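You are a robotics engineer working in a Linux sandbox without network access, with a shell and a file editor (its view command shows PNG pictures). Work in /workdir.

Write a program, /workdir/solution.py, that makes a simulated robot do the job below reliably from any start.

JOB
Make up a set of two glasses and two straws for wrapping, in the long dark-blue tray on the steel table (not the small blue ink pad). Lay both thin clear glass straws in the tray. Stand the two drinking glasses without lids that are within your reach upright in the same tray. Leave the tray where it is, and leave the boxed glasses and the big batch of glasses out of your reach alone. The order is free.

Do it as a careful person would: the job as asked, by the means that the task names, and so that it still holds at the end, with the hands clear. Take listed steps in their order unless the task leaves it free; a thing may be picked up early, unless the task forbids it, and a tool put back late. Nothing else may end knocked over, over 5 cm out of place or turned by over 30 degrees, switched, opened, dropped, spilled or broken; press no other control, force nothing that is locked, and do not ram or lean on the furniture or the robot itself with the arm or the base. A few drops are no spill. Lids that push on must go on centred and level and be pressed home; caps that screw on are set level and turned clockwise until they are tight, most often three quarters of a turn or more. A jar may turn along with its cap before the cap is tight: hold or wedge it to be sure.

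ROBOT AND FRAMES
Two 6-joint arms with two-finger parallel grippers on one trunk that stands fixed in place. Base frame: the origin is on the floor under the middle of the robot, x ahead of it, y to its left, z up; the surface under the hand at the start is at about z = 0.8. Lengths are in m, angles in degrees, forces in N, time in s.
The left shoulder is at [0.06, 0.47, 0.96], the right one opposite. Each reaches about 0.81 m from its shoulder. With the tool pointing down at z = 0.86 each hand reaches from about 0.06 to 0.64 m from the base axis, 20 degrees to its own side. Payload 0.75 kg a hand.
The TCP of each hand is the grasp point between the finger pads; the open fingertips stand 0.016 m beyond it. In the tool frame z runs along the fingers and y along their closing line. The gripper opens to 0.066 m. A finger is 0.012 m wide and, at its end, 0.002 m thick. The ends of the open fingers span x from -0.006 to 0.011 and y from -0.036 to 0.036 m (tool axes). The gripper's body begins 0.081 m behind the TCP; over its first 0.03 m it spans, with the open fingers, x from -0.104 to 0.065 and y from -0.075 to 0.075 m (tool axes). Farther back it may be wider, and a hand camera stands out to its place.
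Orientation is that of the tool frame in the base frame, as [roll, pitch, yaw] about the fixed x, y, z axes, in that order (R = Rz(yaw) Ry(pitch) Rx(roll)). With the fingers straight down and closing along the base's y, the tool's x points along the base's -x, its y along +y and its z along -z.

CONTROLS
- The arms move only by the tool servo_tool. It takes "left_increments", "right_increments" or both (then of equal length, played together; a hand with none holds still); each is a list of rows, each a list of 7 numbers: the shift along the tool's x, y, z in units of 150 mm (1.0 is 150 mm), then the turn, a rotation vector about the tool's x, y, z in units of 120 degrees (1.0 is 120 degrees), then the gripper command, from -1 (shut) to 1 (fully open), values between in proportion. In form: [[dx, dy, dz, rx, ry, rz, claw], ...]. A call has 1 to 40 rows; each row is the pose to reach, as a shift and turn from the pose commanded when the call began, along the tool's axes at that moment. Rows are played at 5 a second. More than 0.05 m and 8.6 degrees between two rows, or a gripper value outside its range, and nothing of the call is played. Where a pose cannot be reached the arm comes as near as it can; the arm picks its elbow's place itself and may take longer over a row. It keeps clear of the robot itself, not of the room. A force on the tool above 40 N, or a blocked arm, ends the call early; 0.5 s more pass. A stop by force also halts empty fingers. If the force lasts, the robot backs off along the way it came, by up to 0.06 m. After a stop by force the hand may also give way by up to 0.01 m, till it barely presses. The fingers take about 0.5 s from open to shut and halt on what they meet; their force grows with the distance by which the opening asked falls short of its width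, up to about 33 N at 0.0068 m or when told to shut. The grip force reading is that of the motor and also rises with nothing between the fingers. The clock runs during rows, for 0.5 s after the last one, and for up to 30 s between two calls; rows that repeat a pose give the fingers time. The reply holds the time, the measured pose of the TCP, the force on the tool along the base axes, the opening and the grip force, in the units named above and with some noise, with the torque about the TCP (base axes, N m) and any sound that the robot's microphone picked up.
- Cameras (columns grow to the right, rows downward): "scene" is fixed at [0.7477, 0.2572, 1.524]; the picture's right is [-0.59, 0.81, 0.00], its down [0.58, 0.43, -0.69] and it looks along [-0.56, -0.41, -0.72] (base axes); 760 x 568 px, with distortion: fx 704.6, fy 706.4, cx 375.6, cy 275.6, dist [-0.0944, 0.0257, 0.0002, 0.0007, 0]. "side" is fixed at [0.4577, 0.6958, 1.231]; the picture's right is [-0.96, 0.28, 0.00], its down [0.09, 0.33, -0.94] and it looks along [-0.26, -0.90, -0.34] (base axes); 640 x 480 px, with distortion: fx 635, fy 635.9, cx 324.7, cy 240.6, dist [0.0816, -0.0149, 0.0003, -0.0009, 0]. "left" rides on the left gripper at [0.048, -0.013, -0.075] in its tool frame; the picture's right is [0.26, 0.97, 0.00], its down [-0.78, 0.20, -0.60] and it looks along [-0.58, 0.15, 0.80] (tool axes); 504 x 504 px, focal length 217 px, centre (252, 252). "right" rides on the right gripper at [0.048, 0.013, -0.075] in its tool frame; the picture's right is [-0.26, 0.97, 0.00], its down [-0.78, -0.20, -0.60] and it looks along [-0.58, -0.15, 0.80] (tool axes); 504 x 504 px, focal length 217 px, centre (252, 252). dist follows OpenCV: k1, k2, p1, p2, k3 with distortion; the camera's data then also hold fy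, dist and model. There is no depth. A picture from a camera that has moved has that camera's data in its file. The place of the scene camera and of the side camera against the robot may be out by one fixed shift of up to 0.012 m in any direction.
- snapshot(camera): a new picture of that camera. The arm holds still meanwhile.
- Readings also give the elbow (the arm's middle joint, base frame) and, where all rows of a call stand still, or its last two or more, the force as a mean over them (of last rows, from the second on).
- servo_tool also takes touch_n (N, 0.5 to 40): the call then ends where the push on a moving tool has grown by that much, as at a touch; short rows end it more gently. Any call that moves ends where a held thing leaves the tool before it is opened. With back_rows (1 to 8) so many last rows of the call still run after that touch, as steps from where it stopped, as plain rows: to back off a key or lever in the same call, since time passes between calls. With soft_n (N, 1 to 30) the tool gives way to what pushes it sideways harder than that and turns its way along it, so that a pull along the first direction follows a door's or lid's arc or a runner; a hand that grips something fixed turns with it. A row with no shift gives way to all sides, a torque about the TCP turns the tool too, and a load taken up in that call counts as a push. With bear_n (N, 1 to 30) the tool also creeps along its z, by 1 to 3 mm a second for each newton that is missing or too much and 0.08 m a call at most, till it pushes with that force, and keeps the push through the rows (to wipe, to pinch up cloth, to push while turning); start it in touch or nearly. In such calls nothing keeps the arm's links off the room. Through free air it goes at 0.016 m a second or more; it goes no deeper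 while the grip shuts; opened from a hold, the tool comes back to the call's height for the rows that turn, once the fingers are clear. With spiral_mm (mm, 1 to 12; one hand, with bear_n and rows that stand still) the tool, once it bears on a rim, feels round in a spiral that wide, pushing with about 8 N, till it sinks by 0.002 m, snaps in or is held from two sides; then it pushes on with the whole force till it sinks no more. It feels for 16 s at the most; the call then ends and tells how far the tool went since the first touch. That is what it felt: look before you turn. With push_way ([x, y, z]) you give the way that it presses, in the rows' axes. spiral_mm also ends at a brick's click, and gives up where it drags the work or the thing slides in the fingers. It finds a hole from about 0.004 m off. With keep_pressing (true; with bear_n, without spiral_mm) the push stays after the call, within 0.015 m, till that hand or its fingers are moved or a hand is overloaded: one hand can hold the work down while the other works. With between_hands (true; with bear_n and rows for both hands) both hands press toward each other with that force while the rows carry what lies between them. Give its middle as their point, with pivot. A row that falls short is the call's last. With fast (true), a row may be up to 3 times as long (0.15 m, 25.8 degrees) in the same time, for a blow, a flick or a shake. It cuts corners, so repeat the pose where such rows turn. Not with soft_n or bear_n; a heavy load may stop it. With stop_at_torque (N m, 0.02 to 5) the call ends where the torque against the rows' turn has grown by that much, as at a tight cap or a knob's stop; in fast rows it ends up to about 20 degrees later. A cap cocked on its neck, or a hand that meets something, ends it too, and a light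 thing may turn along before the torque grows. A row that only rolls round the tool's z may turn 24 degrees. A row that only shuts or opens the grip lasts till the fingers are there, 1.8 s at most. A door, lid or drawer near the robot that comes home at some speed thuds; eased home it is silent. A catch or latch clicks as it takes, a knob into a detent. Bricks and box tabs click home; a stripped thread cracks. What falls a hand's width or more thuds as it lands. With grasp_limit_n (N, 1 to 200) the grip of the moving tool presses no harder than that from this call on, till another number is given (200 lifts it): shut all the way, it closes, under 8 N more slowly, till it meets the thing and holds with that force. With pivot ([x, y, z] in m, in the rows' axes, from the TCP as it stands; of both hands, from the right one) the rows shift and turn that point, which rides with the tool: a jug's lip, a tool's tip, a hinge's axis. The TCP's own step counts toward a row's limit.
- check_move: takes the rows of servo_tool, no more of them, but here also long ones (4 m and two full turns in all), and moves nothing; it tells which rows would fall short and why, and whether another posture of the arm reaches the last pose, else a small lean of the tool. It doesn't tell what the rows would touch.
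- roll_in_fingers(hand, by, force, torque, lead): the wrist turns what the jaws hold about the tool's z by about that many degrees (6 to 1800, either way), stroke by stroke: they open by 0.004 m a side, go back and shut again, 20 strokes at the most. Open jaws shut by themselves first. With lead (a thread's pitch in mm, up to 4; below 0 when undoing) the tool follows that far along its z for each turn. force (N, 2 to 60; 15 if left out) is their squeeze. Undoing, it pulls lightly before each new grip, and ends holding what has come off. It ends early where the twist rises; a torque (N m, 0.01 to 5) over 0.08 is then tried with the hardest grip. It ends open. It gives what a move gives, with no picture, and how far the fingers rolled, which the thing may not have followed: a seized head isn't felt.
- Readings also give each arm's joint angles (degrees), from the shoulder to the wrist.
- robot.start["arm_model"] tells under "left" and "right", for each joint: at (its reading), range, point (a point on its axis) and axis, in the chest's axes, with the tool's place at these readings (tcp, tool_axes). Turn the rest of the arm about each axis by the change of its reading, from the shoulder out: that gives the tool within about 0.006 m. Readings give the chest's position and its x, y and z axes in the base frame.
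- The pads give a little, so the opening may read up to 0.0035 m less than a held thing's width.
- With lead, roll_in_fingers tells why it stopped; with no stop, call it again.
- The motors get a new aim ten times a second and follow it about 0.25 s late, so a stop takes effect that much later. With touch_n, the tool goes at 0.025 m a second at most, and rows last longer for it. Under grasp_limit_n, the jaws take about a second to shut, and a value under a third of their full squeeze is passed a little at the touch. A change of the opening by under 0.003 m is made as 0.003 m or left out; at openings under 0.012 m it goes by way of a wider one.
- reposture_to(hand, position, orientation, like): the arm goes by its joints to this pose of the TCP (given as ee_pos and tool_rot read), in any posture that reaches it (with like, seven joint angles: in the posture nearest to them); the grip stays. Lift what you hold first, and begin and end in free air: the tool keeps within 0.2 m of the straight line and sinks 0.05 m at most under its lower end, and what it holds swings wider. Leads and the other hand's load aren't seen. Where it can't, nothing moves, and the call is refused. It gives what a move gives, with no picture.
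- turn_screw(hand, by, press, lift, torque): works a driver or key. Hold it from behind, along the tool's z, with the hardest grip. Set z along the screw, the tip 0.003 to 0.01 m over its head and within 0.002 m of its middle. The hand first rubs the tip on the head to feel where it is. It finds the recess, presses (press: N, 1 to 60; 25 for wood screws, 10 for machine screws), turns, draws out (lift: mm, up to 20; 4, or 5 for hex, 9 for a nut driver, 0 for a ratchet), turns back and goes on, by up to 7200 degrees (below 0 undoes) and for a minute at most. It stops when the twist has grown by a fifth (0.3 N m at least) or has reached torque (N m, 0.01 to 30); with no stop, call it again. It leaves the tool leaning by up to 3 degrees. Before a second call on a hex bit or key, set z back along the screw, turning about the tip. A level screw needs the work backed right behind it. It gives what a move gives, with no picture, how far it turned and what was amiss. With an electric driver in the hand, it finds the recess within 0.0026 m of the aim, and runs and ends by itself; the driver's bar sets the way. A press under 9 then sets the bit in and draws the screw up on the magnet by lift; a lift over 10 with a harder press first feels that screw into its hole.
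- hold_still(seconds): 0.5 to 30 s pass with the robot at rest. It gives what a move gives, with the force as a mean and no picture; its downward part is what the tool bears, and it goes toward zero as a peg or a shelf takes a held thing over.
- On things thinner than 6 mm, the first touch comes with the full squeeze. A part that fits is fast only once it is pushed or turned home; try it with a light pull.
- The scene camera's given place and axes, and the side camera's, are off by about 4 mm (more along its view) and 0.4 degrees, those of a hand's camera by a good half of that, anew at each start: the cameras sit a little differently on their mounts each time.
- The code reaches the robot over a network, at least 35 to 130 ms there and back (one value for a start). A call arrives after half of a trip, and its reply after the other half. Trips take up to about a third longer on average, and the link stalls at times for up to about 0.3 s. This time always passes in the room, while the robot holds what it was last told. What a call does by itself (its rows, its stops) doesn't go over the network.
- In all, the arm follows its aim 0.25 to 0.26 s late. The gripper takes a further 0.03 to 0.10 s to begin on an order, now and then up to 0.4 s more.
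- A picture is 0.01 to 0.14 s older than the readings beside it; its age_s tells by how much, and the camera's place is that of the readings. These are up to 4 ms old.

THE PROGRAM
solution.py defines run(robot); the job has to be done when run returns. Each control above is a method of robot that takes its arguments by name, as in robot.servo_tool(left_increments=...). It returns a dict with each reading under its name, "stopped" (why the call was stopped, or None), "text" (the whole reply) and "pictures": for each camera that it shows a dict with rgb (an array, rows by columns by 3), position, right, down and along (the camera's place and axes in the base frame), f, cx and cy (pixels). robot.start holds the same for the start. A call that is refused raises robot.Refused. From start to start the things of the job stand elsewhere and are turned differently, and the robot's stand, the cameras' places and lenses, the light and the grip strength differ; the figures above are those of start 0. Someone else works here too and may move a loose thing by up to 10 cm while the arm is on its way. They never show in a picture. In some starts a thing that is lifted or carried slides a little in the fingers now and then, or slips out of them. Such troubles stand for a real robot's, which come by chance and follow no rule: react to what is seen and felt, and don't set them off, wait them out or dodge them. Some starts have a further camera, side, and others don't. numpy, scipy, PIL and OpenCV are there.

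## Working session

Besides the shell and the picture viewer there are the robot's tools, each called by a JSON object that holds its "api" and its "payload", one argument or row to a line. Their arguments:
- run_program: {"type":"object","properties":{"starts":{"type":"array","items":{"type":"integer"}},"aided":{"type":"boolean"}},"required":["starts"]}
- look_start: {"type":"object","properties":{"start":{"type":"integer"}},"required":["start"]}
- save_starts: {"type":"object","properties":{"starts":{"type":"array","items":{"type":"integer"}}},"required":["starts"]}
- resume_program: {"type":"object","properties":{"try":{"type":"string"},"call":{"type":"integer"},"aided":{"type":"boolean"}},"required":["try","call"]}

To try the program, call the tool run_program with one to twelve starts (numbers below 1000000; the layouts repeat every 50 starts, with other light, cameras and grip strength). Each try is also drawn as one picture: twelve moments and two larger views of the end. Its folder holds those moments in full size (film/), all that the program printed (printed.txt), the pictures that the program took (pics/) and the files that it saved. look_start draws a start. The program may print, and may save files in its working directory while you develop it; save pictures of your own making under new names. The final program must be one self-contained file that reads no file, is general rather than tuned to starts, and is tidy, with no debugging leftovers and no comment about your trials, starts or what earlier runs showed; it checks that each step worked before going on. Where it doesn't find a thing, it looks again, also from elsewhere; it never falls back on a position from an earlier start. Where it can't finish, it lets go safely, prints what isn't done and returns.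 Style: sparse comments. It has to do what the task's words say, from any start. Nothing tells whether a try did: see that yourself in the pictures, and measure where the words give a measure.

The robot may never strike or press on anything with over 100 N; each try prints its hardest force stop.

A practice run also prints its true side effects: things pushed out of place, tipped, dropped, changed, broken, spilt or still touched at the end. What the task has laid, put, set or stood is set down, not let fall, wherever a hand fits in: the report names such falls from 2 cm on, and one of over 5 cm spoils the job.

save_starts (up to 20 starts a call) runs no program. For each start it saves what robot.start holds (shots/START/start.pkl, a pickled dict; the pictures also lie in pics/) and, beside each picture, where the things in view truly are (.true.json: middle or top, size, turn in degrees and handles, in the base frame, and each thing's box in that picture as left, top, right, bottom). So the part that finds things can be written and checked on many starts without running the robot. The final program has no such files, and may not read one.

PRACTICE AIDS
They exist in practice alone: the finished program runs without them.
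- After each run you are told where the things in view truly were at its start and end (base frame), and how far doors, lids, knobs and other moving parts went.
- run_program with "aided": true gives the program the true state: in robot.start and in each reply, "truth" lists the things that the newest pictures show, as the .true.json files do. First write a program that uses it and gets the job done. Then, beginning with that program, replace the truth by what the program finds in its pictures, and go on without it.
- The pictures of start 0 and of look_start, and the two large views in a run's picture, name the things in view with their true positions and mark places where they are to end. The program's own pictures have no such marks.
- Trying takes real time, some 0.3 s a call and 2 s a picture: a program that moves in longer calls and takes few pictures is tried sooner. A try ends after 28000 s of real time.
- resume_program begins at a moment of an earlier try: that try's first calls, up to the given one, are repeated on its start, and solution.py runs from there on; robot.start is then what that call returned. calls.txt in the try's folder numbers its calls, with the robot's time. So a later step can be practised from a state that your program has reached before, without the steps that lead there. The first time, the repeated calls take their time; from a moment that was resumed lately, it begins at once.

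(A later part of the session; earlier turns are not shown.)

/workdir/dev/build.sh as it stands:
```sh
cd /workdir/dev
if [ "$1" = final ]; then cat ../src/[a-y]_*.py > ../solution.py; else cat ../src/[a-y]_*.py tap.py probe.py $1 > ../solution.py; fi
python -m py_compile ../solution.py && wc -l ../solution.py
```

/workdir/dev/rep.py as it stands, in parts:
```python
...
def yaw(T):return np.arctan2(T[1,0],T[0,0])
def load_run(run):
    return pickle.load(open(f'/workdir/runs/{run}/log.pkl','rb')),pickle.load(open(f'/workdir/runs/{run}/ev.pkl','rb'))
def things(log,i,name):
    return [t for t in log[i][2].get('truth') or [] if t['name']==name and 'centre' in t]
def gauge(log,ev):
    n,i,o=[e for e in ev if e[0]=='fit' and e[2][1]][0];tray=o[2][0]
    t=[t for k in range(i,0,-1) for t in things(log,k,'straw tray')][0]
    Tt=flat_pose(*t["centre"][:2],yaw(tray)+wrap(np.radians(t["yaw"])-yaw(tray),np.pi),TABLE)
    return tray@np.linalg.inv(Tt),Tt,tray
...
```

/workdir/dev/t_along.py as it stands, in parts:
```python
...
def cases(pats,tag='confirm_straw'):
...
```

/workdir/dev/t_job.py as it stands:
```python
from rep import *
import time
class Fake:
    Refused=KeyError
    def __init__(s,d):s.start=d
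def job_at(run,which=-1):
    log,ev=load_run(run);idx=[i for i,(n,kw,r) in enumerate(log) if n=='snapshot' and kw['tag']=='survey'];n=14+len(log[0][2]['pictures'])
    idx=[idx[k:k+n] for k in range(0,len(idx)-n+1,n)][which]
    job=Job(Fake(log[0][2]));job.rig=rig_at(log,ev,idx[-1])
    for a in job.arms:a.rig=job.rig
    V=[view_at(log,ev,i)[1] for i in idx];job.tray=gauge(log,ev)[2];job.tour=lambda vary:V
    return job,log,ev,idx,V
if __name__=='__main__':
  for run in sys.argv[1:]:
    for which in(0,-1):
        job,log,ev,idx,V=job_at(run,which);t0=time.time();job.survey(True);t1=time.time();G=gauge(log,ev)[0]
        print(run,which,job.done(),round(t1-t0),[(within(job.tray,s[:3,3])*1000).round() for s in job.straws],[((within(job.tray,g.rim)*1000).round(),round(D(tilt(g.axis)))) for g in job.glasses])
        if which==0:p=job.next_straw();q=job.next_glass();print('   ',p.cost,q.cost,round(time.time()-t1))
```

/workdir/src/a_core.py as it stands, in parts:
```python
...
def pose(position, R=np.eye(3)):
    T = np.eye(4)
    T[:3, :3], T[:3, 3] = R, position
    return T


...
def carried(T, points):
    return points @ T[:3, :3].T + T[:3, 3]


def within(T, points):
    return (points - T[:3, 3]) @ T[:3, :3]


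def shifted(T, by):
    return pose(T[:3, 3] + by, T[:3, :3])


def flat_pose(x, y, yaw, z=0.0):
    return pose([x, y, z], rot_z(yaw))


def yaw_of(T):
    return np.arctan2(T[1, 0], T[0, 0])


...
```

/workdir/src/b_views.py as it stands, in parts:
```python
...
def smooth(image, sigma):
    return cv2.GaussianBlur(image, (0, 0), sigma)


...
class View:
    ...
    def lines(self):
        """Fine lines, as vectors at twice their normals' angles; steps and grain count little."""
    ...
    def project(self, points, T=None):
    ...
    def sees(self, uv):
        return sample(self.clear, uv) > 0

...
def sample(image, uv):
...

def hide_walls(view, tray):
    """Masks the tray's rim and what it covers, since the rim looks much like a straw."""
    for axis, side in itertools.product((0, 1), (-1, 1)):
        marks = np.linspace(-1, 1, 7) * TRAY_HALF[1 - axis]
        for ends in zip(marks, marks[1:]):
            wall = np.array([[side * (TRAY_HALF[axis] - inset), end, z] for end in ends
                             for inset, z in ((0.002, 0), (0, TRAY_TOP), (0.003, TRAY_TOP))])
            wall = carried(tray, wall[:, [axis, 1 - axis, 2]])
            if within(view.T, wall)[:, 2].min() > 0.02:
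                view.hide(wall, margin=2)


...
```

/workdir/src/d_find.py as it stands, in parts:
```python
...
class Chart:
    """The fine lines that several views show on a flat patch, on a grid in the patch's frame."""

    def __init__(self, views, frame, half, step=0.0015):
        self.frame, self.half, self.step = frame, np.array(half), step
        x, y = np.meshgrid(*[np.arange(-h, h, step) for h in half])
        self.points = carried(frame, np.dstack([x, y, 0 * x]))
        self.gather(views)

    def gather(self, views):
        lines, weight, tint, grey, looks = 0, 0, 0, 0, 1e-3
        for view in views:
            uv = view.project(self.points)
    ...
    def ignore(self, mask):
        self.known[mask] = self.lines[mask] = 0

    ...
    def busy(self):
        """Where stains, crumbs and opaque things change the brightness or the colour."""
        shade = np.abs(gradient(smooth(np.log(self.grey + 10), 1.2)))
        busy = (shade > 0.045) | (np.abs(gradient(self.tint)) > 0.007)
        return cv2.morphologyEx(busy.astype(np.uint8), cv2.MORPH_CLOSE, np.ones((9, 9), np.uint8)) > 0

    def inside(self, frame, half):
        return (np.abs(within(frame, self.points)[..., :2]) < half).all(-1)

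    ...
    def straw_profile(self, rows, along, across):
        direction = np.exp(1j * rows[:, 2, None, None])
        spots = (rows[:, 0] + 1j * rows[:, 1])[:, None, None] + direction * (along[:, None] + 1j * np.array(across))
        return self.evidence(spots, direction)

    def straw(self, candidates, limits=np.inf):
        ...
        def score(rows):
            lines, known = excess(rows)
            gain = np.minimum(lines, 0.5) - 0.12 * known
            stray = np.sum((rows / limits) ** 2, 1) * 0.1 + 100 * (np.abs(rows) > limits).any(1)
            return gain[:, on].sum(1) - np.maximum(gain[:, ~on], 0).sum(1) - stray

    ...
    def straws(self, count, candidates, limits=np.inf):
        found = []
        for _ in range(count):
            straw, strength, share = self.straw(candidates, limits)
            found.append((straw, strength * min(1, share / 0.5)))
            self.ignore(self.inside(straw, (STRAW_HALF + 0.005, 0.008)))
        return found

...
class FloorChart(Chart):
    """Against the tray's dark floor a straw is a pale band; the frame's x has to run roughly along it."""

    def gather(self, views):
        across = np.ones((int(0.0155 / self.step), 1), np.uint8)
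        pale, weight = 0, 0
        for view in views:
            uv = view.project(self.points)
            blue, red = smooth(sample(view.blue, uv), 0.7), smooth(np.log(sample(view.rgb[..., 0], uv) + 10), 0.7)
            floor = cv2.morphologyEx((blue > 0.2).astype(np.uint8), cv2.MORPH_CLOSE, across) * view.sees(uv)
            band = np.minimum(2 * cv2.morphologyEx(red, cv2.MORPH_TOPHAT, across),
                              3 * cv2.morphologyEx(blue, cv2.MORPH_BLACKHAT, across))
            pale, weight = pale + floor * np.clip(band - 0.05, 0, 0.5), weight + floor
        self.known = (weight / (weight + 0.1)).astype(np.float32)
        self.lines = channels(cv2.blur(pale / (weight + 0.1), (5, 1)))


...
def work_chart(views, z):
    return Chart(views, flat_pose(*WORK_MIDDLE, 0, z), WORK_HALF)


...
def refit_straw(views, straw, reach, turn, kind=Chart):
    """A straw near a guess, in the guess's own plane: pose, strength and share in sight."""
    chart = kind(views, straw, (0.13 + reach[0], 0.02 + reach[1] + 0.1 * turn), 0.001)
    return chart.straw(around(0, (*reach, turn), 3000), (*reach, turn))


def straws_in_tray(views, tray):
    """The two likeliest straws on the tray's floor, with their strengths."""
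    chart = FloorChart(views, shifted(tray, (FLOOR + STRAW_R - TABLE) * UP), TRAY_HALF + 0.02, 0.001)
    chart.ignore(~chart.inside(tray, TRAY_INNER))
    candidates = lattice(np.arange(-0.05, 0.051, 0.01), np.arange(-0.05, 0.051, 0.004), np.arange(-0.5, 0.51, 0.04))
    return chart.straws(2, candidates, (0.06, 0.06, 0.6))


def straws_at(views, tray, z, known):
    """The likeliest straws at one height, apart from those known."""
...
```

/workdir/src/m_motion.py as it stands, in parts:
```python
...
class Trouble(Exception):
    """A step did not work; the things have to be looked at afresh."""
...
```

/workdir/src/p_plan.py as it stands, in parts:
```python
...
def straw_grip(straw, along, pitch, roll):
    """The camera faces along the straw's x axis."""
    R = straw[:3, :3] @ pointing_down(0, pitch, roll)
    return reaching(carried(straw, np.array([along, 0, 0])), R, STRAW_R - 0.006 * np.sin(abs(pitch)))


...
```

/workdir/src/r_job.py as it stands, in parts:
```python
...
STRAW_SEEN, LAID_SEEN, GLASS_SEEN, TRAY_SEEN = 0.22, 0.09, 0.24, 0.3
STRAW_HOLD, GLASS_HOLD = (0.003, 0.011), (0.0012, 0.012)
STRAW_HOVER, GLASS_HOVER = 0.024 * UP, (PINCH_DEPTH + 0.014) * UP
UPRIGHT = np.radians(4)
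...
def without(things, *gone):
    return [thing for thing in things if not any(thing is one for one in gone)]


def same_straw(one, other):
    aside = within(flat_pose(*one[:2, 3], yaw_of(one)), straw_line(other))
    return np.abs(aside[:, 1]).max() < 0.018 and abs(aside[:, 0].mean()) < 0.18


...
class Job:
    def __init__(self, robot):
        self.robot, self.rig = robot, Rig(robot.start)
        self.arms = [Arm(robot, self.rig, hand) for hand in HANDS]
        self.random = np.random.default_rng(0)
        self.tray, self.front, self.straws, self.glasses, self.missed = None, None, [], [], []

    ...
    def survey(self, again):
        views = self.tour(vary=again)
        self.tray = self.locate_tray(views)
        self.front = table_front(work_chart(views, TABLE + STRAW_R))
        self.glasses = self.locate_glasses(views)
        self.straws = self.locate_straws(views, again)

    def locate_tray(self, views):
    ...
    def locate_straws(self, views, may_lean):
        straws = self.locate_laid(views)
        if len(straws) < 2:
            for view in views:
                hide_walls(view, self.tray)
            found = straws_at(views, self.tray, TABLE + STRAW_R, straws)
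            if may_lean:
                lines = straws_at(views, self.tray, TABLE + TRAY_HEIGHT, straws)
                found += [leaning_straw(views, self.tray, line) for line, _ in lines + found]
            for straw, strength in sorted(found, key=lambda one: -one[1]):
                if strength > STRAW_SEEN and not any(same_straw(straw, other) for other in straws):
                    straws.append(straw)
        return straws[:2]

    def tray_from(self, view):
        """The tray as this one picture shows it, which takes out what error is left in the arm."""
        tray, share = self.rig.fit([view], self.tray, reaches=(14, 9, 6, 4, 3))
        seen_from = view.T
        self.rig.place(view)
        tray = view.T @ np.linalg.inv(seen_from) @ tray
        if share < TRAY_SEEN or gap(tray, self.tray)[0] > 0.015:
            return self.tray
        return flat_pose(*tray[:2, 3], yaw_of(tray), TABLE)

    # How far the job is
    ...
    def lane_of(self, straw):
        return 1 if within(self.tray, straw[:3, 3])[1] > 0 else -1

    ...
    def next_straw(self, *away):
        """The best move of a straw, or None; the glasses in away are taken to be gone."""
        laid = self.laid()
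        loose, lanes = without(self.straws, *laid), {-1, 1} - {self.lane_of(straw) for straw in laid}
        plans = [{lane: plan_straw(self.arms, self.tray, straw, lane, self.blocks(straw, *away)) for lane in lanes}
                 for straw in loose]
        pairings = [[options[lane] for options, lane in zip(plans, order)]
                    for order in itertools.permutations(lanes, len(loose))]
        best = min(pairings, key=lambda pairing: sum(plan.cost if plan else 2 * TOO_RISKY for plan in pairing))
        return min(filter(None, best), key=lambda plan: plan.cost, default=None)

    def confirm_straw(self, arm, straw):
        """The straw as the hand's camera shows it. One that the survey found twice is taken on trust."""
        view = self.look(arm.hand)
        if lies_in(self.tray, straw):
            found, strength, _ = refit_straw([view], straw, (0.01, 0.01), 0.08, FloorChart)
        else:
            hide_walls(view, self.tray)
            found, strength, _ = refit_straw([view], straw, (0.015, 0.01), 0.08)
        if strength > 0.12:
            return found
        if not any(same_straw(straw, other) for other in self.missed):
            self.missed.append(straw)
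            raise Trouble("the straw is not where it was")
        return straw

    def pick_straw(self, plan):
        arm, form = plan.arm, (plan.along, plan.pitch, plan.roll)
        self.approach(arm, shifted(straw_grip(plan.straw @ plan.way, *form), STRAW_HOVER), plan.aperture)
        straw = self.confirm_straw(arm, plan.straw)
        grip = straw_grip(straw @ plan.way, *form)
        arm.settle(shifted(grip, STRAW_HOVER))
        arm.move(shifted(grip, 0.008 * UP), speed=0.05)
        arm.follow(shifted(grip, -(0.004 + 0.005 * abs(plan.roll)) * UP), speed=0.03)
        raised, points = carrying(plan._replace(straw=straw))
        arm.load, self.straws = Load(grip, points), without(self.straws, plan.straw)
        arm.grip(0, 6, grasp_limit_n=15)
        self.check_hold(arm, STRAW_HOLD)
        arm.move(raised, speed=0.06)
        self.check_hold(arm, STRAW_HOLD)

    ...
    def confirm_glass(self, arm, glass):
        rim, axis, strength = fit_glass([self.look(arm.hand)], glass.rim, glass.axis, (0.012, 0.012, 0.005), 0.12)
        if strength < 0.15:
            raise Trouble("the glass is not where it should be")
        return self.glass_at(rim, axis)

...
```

View /workdir/dev/sheet.jpg

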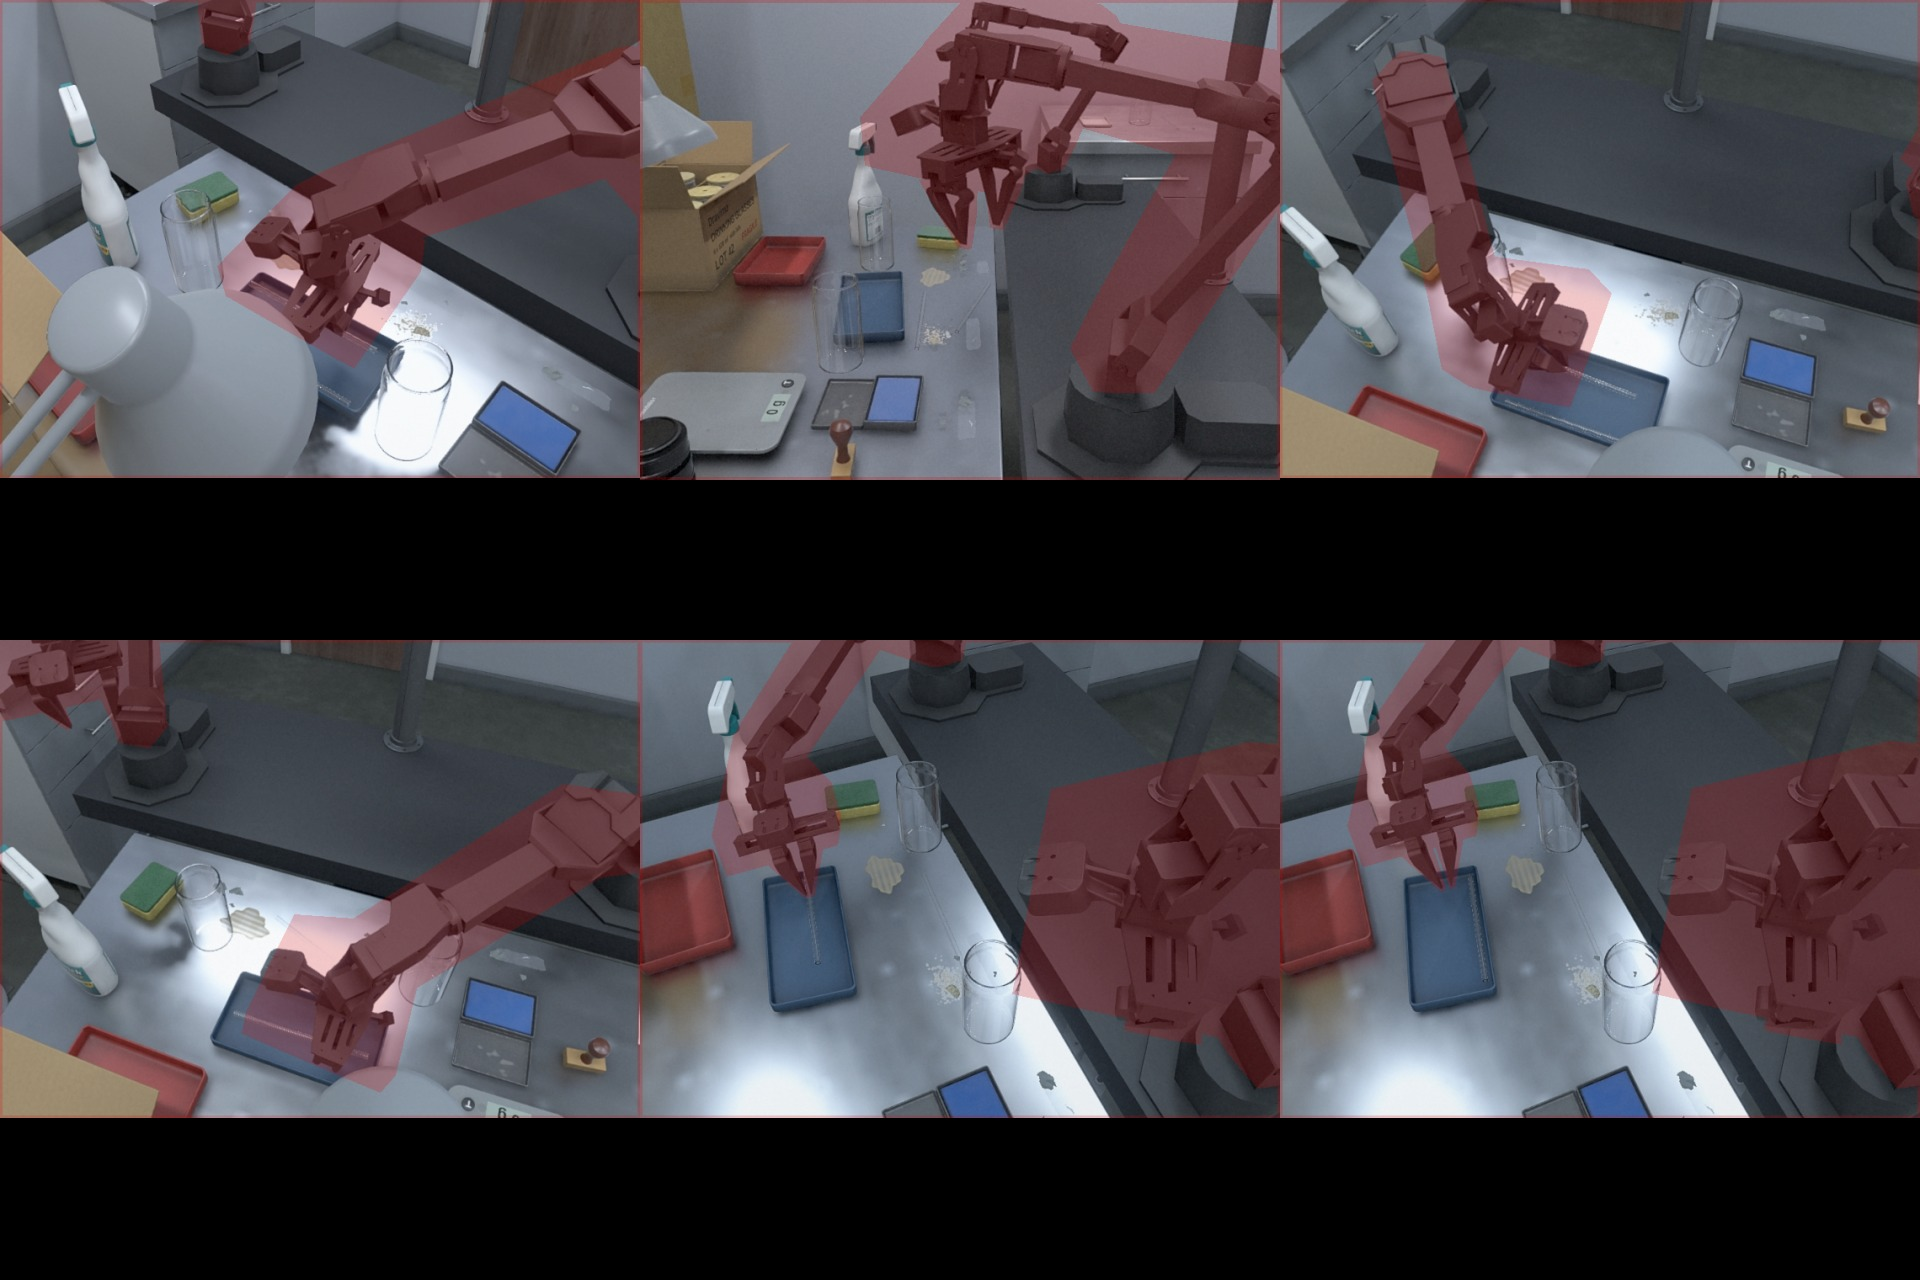

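```bash
cd /workdir/dev; cat > t_prof.py <<'E'
from t_along import *
strips=[]
for run,i,v,s,tray,log,ev in cases(sys.argv[1:]):
    hide_walls(v,tray);f,st,sha=refit_straw([v],s,(.002,.01),.08)
    ch=Chart([v],f,(.2,.02),.001);al=np.arange(-.195,.2,.01)
    l,k=ch.straw_profile(np.zeros((1,3)),al,(-.003,0,.003,-.011,.011));e=l[0,:,:3].mean(-1)-np.maximum(l[0,:,3:],0).mean(-1)
    t=''.join(' ' if kk<.3 else '.' if x<.05 else str(min(9,int(x*10))) for x,kk in zip(e,k[0,:,1]))
    print(f'{run:12}{i:4} {t[:10]}|{t[10:30]}|{t[30:]}')
    x,y=np.meshgrid(np.arange(-.18,.22,.0005),np.arange(-.012,.012,.0005));uv=v.project(carried(f,np.dstack([x,y,0*x])));g=sample(v.grey-cv2.medianBlur(v.grey.astype(np.uint8),15),uv)*3+128
    g=np.dstack([g]*3).clip(0,255);g[~v.sees(uv)]*=(.6,.6,1);g[:6,[160,560]]=g[-6:,[160,560]]=(0,255,0);strips.append(g.astype(np.uint8))
n=len(strips)//2;cv2.imwrite('sheet.jpg',np.hstack([np.vstack(strips[:n]),np.vstack(strips[n:2*n])]))
E
python t_prof.py 011 012
```

```text
011_start1    42         ..|44444333344541455445|331.......
011_start1    66           | 44332...00112212333|1.0..0....
011_start20   42           | 5554           2443|22........
011_start20   90         ..|44344444444443144555|22........
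011_start20  111           |     43233112       |          
011_start22   42          .|4322.423312344555442|0.........
011_start22   67           |34432444444345555555|31........
011_start6    42           |322122123555442  0  |    ......
011_start6    63           |32422.34            |          
012_start0    42         0.|22553243344333342322|1........1
012_start0    62         ..|4210.123444444444455|310.......
012_start2    42         ..|32122564544323445543|1.0.......
012_start2    61          .|22323               |          
012_start3    42         ..|24412124232333444455|310.......
012_start3    61         ..|44555454456666666542|..........
012_start4    42          .|43423422312223433332|01........
012_start4    87       ...1|11223333335566543222|0.0.......
012_start5    42          .|12212233333334445553|2221......
012_start5    62           |43421102332342333443|00.......0
012_start7    42         .0|52242334332334455554|41........
012_start7    64           | 1334222454555555554|21........
012_start8    42           |       2454231433121|....0.....
012_start8    99           | 2332333333445533102|0.0.......
012_start9    42        ..0|56654443445555555443|1.....0110
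012_start9    62          .|41145655555555555543|21........
```

View /workdir/dev/sheet.jpg

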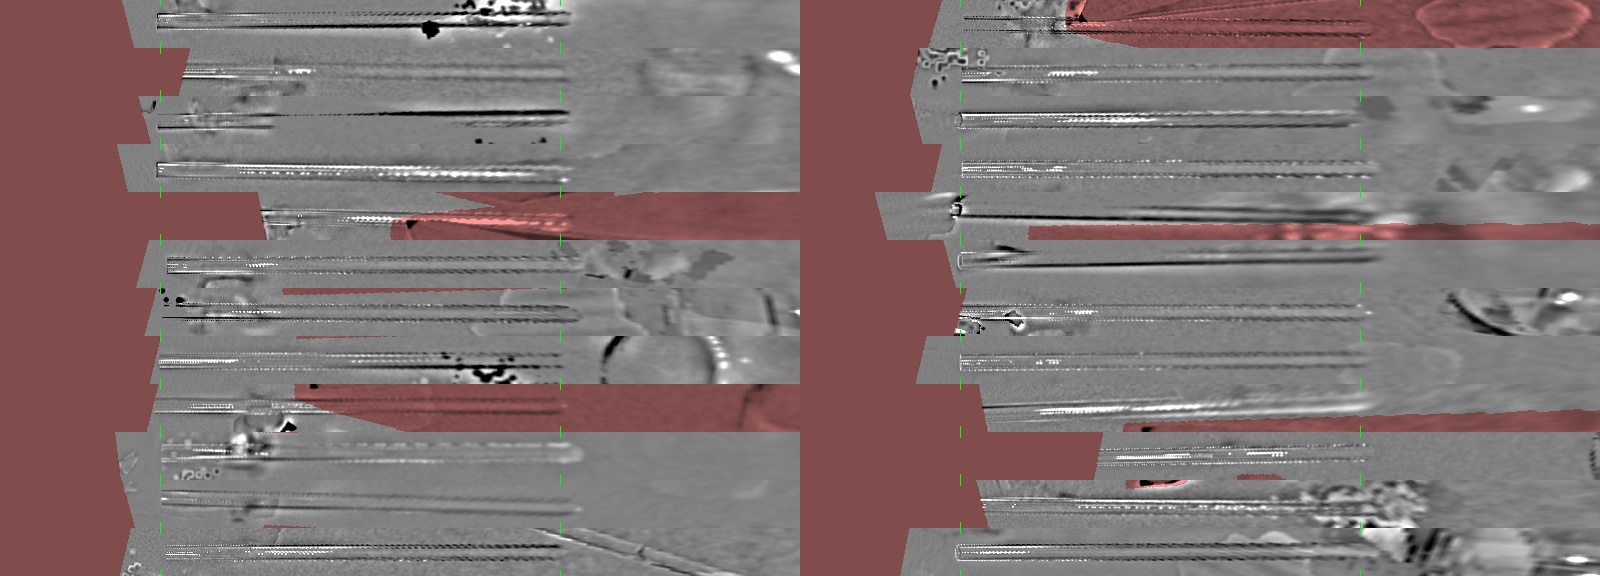

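```bash
cd /workdir/dev; cat > t_surv.py <<'E'
from t_job import *
from multiprocessing import Pool
def one(run):
    job,log,ev,idx,V=job_at(run,0);G=gauge(log,ev)[0];job.survey(False);o=run
    ch=work_chart(V,TABLE+STRAW_R);ch.ignore((smooth(ch.busy.astype(np.float32),1.5)>.15)&~ch.inside(job.tray,TRAY_HALF+.01))
    for t in things(log,idx[-1],'glass straw'):
        S=G@flat_pose(*t['centre'][:2],np.radians(t['yaw']),t['centre'][2])
        f=min(job.straws,key=lambda s:abs(within(S,s[:3,3])[1]));e=within(S,f[:3,3])*1000
        L=np.linalg.inv(ch.frame)@S;al=np.arange(-.145,.15,.01)
        l,k=ch.straw_profile(np.array([[L[0,3],L[1,3],yaw(L)]]),al,(-.003,0,.003,-.011,.011));x=l[0,:,:3].mean(-1)-np.maximum(l[0,:,3:],0).mean(-1)
        t=''.join(' ' if kk<.3 else '.' if x<.05 else str(min(9,int(x*10))) for x,kk in zip(x,k[0,:,1]))
        o+=f'  [{e[0]:4.0f}{e[1]:3.0f}] {t[:5]}|{t[5:25]}|{t[25:]}'
    return o
if __name__=='__main__':
    runs=[f.split('/')[3] for a in sys.argv[1:] for f in sorted(glob.glob(f'/workdir/runs/{a}*/ev.pkl'))]
    with Pool(4) as p:
        for o in p.imap(one,runs):print(o)
E
nproc; time python t_surv.py 011 012
```

```text
2
011_start1  [   1  0] .0.02|33343344444444443432|2....  [  -3  0] ....1|24443434444441 2    | ....
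011_start20  [  -7  1] ....2|34455355444444444332|1....  [   6 -3]      | 5455555554444433232|.....
011_start22  [   3  1] ....2|34454555555565555554|       [  11  0] ... .|.34445555555444     |     
011_start6  [  -1  1]   ..2|33344432344444443332|2....  [  -5  1] ....2|3    233333444544441|1....
012_start0  [   5  1] ..012|34444444444454444444|31...  [  -4 -1] ....1|11123343333333333311| ....
012_start2  [   3  1] ..0.2|33345455444444444442|       [  -3 -3]   002|44555554443343243334|10...
012_start3  [  -8  0] ....4|34555554 4444544423 |21...  [   4 -0]      |   3455555555455442 |    .
012_start4  [   2 -0] ....1|33322434455454444433|20...  [ -23 -1]      | 1445555444444432   |    .
012_start5  [  -1  0]  ..1 |44225545555555544343|2....  [  -5  2] ....2|23333433444333433342|2....
012_start7  [   4  2] ....2|24444554444424444433|10.0.  [   3 -2] ....2|24444444334434444443|2....
012_start8  [  -8 -1] ...13|44555555455555444432|0.110  [  27 -0] 0    |   3344555455554454 |     
012_start9  [   7  1] ....3|45555555444344554445|40...  [  15  1]     1|3        25555555554|30...
real	1m18.878s
user	2m31.435s
sys	0m3.307s
```

```bash
cd /workdir/dev; cat > t_surv2.py <<'E'
from t_job import *
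from multiprocessing import Pool
def one(run):
    job,log,ev,idx,V=job_at(run,0);G=gauge(log,ev)[0];job.survey(False);o=run
    for t in things(log,idx[-1],'glass straw'):
        S=G@flat_pose(*t['centre'][:2],np.radians(t['yaw']),t['centre'][2])
        f=min(job.straws,key=lambda s:abs(within(S,s[:3,3])[1]));e=within(S,f[:3,3])*1000
        g,st,sh=refit_straw(V,f,(.05,.004),.03);e2=within(S,g[:3,3])*1000
        o+=f'  [{e[0]:4.0f}{e[1]:3.0f}] -> [{e2[0]:4.0f}{e2[1]:3.0f}] {st:.2f}'
    return o
if __name__=='__main__':
    runs=[f.split('/')[3] for a in sys.argv[1:] for f in sorted(glob.glob(f'/workdir/runs/{a}*/ev.pkl'))]
    with Pool(2) as p:
        for o in p.imap(one,runs):print(o)
E
python t_surv2.py 011 012
```

```text
011_start1  [   1  0] -> [   2  0] 0.39  [  -3  0] -> [  -4  0] 0.35
011_start20  [  -7  1] -> [  -6  1] 0.46  [   6 -3] -> [   4 -2] 0.50
011_start22  [   3  1] -> [   2  1] 0.51  [  11  0] -> [   6  1] 0.41
011_start6  [  -1  1] -> [   6  1] 0.39  [  -5  1] -> [  -8  1] 0.36
012_start0  [   5  1] -> [   5  1] 0.44  [  -4 -1] -> [  -4 -0] 0.30
012_start2  [   3  1] -> [  -4  1] 0.46  [  -3 -3] -> [  -5 -2] 0.46
012_start3  [  -8  0] -> [  -8 -0] 0.46  [   4 -0] -> [   3 -1] 0.43
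012_start4  [   2 -0] -> [   6 -0] 0.42  [ -23 -1] -> [  -3 -2] 0.39
012_start5  [  -1  0] -> [   1  0] 0.45  [  -5  2] -> [  -4  2] 0.42
012_start7  [   4  2] -> [   5  2] 0.45  [   3 -2] -> [   3 -2] 0.45
012_start8  [  -8 -1] -> [  -8 -1] 0.49  [  27 -0] -> [   6  1] 0.42
012_start9  [   7  1] -> [   6 -0] 0.48  [  15  1] -> [   7 -0] 0.46
```

```bash
cd /workdir/dev; cat > t_laid.py <<'E'
from t_job import *
ims=[]
for run in sys.argv[1:]:
    job,log,ev,idx,V=job_at(run,1 if run.endswith('t0') else -1);G=gauge(log,ev)[0];tray=job.locate_tray(V)
    fr=shifted(tray,(FLOOR+STRAW_R-TABLE)*UP);ch=FloorChart(V,fr,TRAY_HALF+.02,.001);c2=Chart(V,fr,TRAY_HALF+.02,.001)
    a=np.dstack([ch.lines[...,0]*600]*3);a[ch.known<.5]=(0,0,90);b=np.dstack([c2.lines[...,0]*400]*3)
    print(run,[(round(s,2),(within(tray,T[:3,3])[:2]*1000).round()) for T,s in straws_in_tray(V,tray)],[(within(tray,carried(G,np.array(t['centre'])))[:2]*1000).round() for t in things(log,idx[-1],'glass straw')])
    ims.append(np.vstack([a,b]).clip(0,255).astype(np.uint8))
cv2.imwrite('sheet.jpg',cv2.resize(np.hstack(ims),None,fx=1.5,fy=1.5))
E
python t_laid.py 012_start0 012_start2 012_start3 012_start7
```

```text
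012_start0 [(np.float64(0.2), array([  3., -45.])), (np.float64(0.1), array([57., 50.]))] [array([ 3., 53.]), array([  2., -44.])]
012_start2 [(np.float64(0.25), array([-1., 44.])), (np.float64(0.22), array([  2., -46.]))] [array([ -0., -46.]), array([-1., 44.])]
012_start3 [(np.float64(0.3), array([ 4., 43.])), (np.float64(0.21), array([  4., -47.]))] [array([  1., -46.]), array([ 4., 45.])]
012_start7 [(np.float64(0.29), array([ 2., 44.])), (np.float64(0.24), array([  3., -48.]))] [array([ -0., -47.]), array([ 1., 47.])]
```

View /workdir/dev/sheet.jpg

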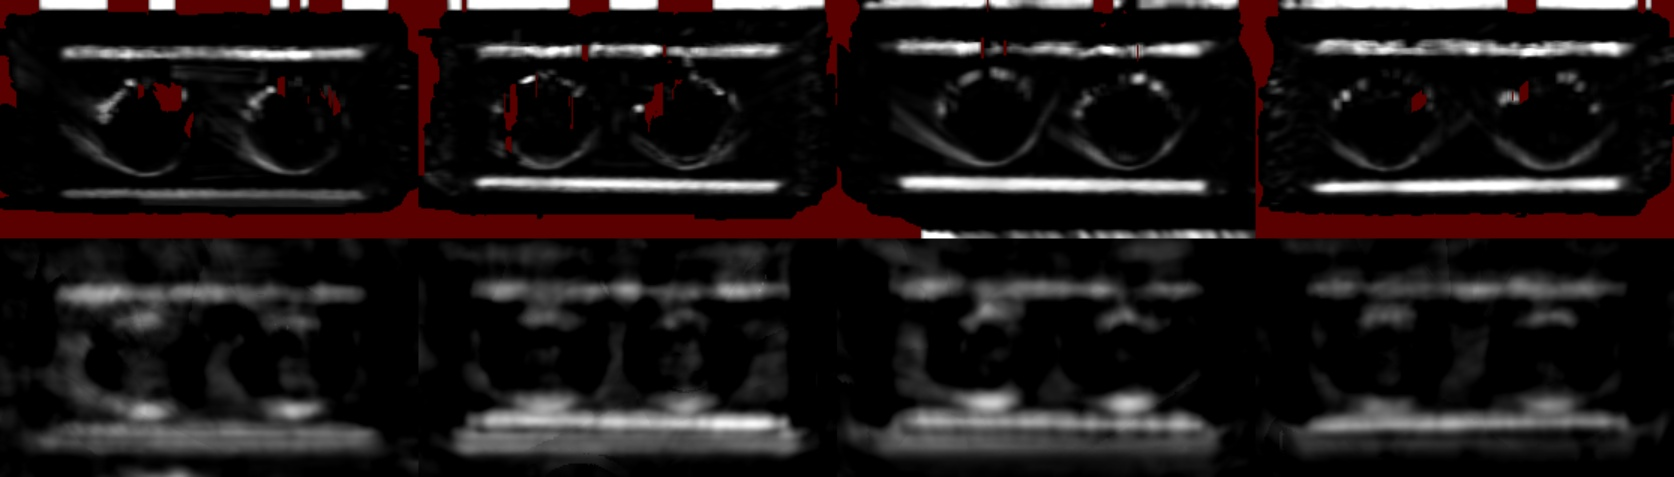

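```bash
cd /workdir/dev; python - <<'E'
from rep import *
for f in sorted(glob.glob('/workdir/runs/01[12]*/ev.pkl')):
    run=f.split('/')[3];log,ev=load_run(run)
    print(run,' '.join(f"{log[i][1].get('tag')[:4]}{o[0]}:{o[2][1]:.2f}" for n,i,o in ev if n=='fit' and o[0]<3))
E
```

```text
011_start1 conf1:0.79 conf1:0.41 held1:0.55 tray1:0.63 held1:0.65 tray1:0.67
011_start20 conf1:0.84 conf1:0.74 held1:0.61 tray1:0.65 held1:0.60 tray1:0.62
011_start22 conf1:0.68 conf1:0.47 held1:0.61 tray1:0.65 held1:0.71 tray1:0.76
011_start6 conf1:0.83 conf1:0.62 held1:0.50 tray1:0.65 held1:0.65 tray1:0.66
012_start0 lay_1:0.49 conf2:0.59 lay_1:0.53 conf2:0.56 move1:0.48 move1:0.43 move1:0.60 move1:0.64 move1:0.48 move1:0.45 move1:0.64 move1:0.77
012_start2 lay_1:0.51 conf2:0.39 lay_1:0.59 conf2:0.41 move1:0.61 move1:0.64 move1:0.73 move1:0.74
012_start3 lay_1:0.63 conf2:0.61 lay_1:0.74 conf2:0.88 move1:0.45 move1:0.51 move1:0.69 move1:0.70
012_start4 lay_1:0.56 conf2:0.68 lay_1:0.73 conf2:0.69 move1:0.66 move1:0.67 move1:0.53 move1:0.54
012_start5 lay_1:0.65 conf2:0.66 lay_1:0.80 conf2:0.48 move1:0.64 move1:0.72 move1:0.51 move1:0.44
012_start7 lay_1:0.71 conf2:0.58 lay_1:0.23 conf2:0.55 move1:0.64 move1:0.67 move1:0.48 move1:0.61
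012_start8 lay_1:0.03 conf2:0.35 lay_1:0.50 conf2:0.85 lay_1:0.59 conf2:0.81 move1:0.66 move1:0.65 move1:0.49 move1:0.47
012_start9 lay_1:0.71 conf2:0.48 lay_1:0.61 conf2:0.72 move1:0.72 move1:0.69 move1:0.51 move1:0.59
```

```bash
cd /workdir/src; cp -r ../src ../src_bak_012; python - <<'E'
import re
def sub(f,a,b):
    s=open(f).read();assert s.count(a)==1,(f,a,s.count(a));open(f,'w').write(s.replace(a,b))
sub('b_views.py','''def hide_walls(view, tray):
    """Masks the tray's rim and what it covers, since the rim looks much like a straw."""
    for axis, side in itertools.product((0, 1), (-1, 1)):
        marks''','''def hide_walls(view, tray, near_only=False):
    """Masks the tray's walls, which hide some of its floor and whose rims look much like straws."""
    for axis, side in itertools.product((0, 1), (-1, 1)):
        if near_only and side * within(tray, view.eye)[axis] < TRAY_HALF[axis]:
            continue
        marks''')
sub('d_find.py','''    """The fine lines that several views show on a flat patch, on a grid in the patch's frame."""
''','''    """The fine lines that several views show on a flat patch, on a grid in the patch's frame."""

    faint = 0.12
''')
sub('d_find.py','np.minimum(lines, 0.5) - 0.12 * known','np.minimum(lines, 0.5) - self.faint * known')
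sub('d_find.py','''has to run roughly along it."""
''','''has to run roughly along it."""

    faint = 0.07
''')
sub('d_find.py','''    """The two likeliest straws on the tray's floor, with their strengths."""
''','''    """The two likeliest straws on the tray's floor, with their strengths."""
    for view in views:
        hide_walls(view, tray, near_only=True)
''')
sub('r_job.py','''            found = straws_at(views, self.tray, TABLE + STRAW_R, straws)
''','''            found = [(refit_straw(views, straw, (0.05, 0.004), 0.03)[0], strength)
                     for straw, strength in straws_at(views, self.tray, TABLE + STRAW_R, straws)]
''')
sub('r_job.py','self.glasses, self.missed = None','self.glasses, self.doubted = None')
sub('r_job.py','''        if share < TRAY_SEEN or gap(tray, self.tray)[0] > 0.015:
            return self.tray
        return flat_pose(*tray[:2, 3], yaw_of(tray), TABLE)
''','''        if share > TRAY_SEEN and gap(tray, self.tray)[0] < 0.015:
            return flat_pose(*tray[:2, 3], yaw_of(tray), TABLE)
        if not TRAY_SEEN / 2 < share < TRAY_SEEN:
            self.doubt("tray", self.tray[:3, 3])
        return self.tray

    def doubt(self, name, place):
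        """Calls for a new survey, unless one has already found the thing at this place again."""
        if not any(name == other and np.linalg.norm(place - where) < 0.015 for other, where in self.doubted):
            self.doubted.append((name, place))
            raise Trouble(f"the {name} is not where it was")
''')
sub('r_job.py','''        """The best move of a straw, or None; the glasses in away are taken to be gone."""
        laid = self.laid()
        loose, lanes = without(self.straws, *laid), {-1, 1} - {self.lane_of(straw) for straw in laid}
''','''        """The best move of the farther loose straw, or None; the glasses in away are taken to be gone."""
        laid = self.laid()
        loose = sorted(without(self.straws, *laid), key=lambda straw: -straw[0, 3])
        lanes = {-1, 1} - {self.lane_of(straw) for straw in laid}
''')
sub('r_job.py','''        best = min(pairings, key=lambda pairing: sum(plan.cost if plan else 2 * TOO_RISKY for plan in pairing))
        return min(filter(None, best), key=lambda plan: plan.cost, default=None)
''','''        return min(pairings, key=lambda pairing: sum(plan.cost if plan else 2 * TOO_RISKY for plan in pairing))[0]
''')
sub('r_job.py','''        """The straw as the hand's camera shows it. One that the survey found twice is taken on trust."""
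''','''        """The straw as the hand's camera shows it; from there, its ends are only seen roughly."""
''')
sub('r_job.py','''(0.015, 0.01), 0.08)
        if strength > 0.12:
            return found
        if not any(same_straw(straw, other) for other in self.missed):
            self.missed.append(straw)
            raise Trouble("the straw is not where it was")
        return straw
''','''(0.11, 0.01), 0.08)
        along = within(found, straw[:3, 3])[0]
        if strength < 0.12 or abs(along) > 0.03:
            self.doubt("straw", straw[:3, 3])
        return straw if strength < 0.12 else found @ pose([along, 0, 0])
''')
sub('r_job.py','''STRAW_HOVER), plan.aperture)
        straw = self.confirm_straw(arm, plan.straw)
        grip = straw_grip(straw @ plan.way, *form)
''','''STRAW_HOVER), LOOKING_APERTURE)
        straw = self.confirm_straw(arm, plan.straw)
        grip = straw_grip(straw @ plan.way, *form)
        arm.grip(plan.aperture, 2)
''')
sub('r_job.py','STRAW_HOVER, GLASS_HOVER = 0.024 * UP,','LOOKING_APERTURE = 0.038\nSTRAW_HOVER, GLASS_HOVER = 0.034 * UP,')
sub('r_job.py','''glass.axis, (0.012, 0.012, 0.005), 0.12)
        if strength < 0.15:''','''glass.axis, (0.016, 0.016, 0.005), 0.12)
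        if strength < GLASS_SEEN:''')
E
cd ../dev; python t_laid.py 012_start0 012_start2 012_start3 012_start7 012_start4 012_start5 012_start8 012_start9; python t_job.py 012_start0 012_start9;  sh build.sh
```

```text
012_start0 [(np.float64(0.3), array([ 3., 51.])), (np.float64(0.2), array([  3., -45.]))] [array([ 3., 53.]), array([  2., -44.])]
012_start2 [(np.float64(0.27), array([-1., 44.])), (np.float64(0.22), array([  2., -46.]))] [array([ -0., -46.]), array([-1., 44.])]
012_start3 [(np.float64(0.34), array([ 4., 43.])), (np.float64(0.21), array([  4., -47.]))] [array([  1., -46.]), array([ 4., 45.])]
012_start7 [(np.float64(0.26), array([  4., -48.])), (np.float64(0.3), array([ 2., 45.]))] [array([ -0., -47.]), array([ 1., 47.])]
012_start4 [(np.float64(0.33), array([ 1., 43.])), (np.float64(0.26), array([ -3., -47.]))] [array([ -4., -48.]), array([ 2., 45.])]
012_start5 [(np.float64(0.27), array([-5., 44.])), (np.float64(0.19), array([  7., -45.]))] [array([  6., -43.]), array([-6., 46.])]
012_start8 [(np.float64(0.26), array([-2., 47.])), (np.float64(0.18), array([ -6., -43.]))] [array([ -7., -42.]), array([-3., 49.])]
012_start9 [(np.float64(0.29), array([ 1., 46.])), (np.float64(0.25), array([  1., -46.]))] [array([ 0., 46.]), array([ -2., -46.])]
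012_start0 0 False 13 [array([ 86., 184.,   4.]), array([151.,  38.,   4.])] [(array([250.,  60., 147.]), 0), (array([-66., 131., 147.]), 0)]
    5.778374560310898 5.661049838325949 10
012_start0 -1 True 10 [array([ 0., 50.,  8.]), array([  2., -42.,   8.])] [(array([ 55.,   1., 151.]), 0), (array([-43.,   1., 151.]), 0)]
012_start9 0 False 13 [array([-92., 134.,   4.]), array([ 13., 252.,   4.])] [(array([144., 157., 147.]), 0), (array([-256.,  197.,  147.]), 0)]
    0.7105618856826375 3.6377271364243526 2
012_start9 -1 True 9 [array([ 1., 46.,  8.]), array([  1., -46.,   8.])] [(array([-51.,   4., 151.]), 0), (array([ 40.,  -0., 151.]), 0)]
1550 ../solution.py
```

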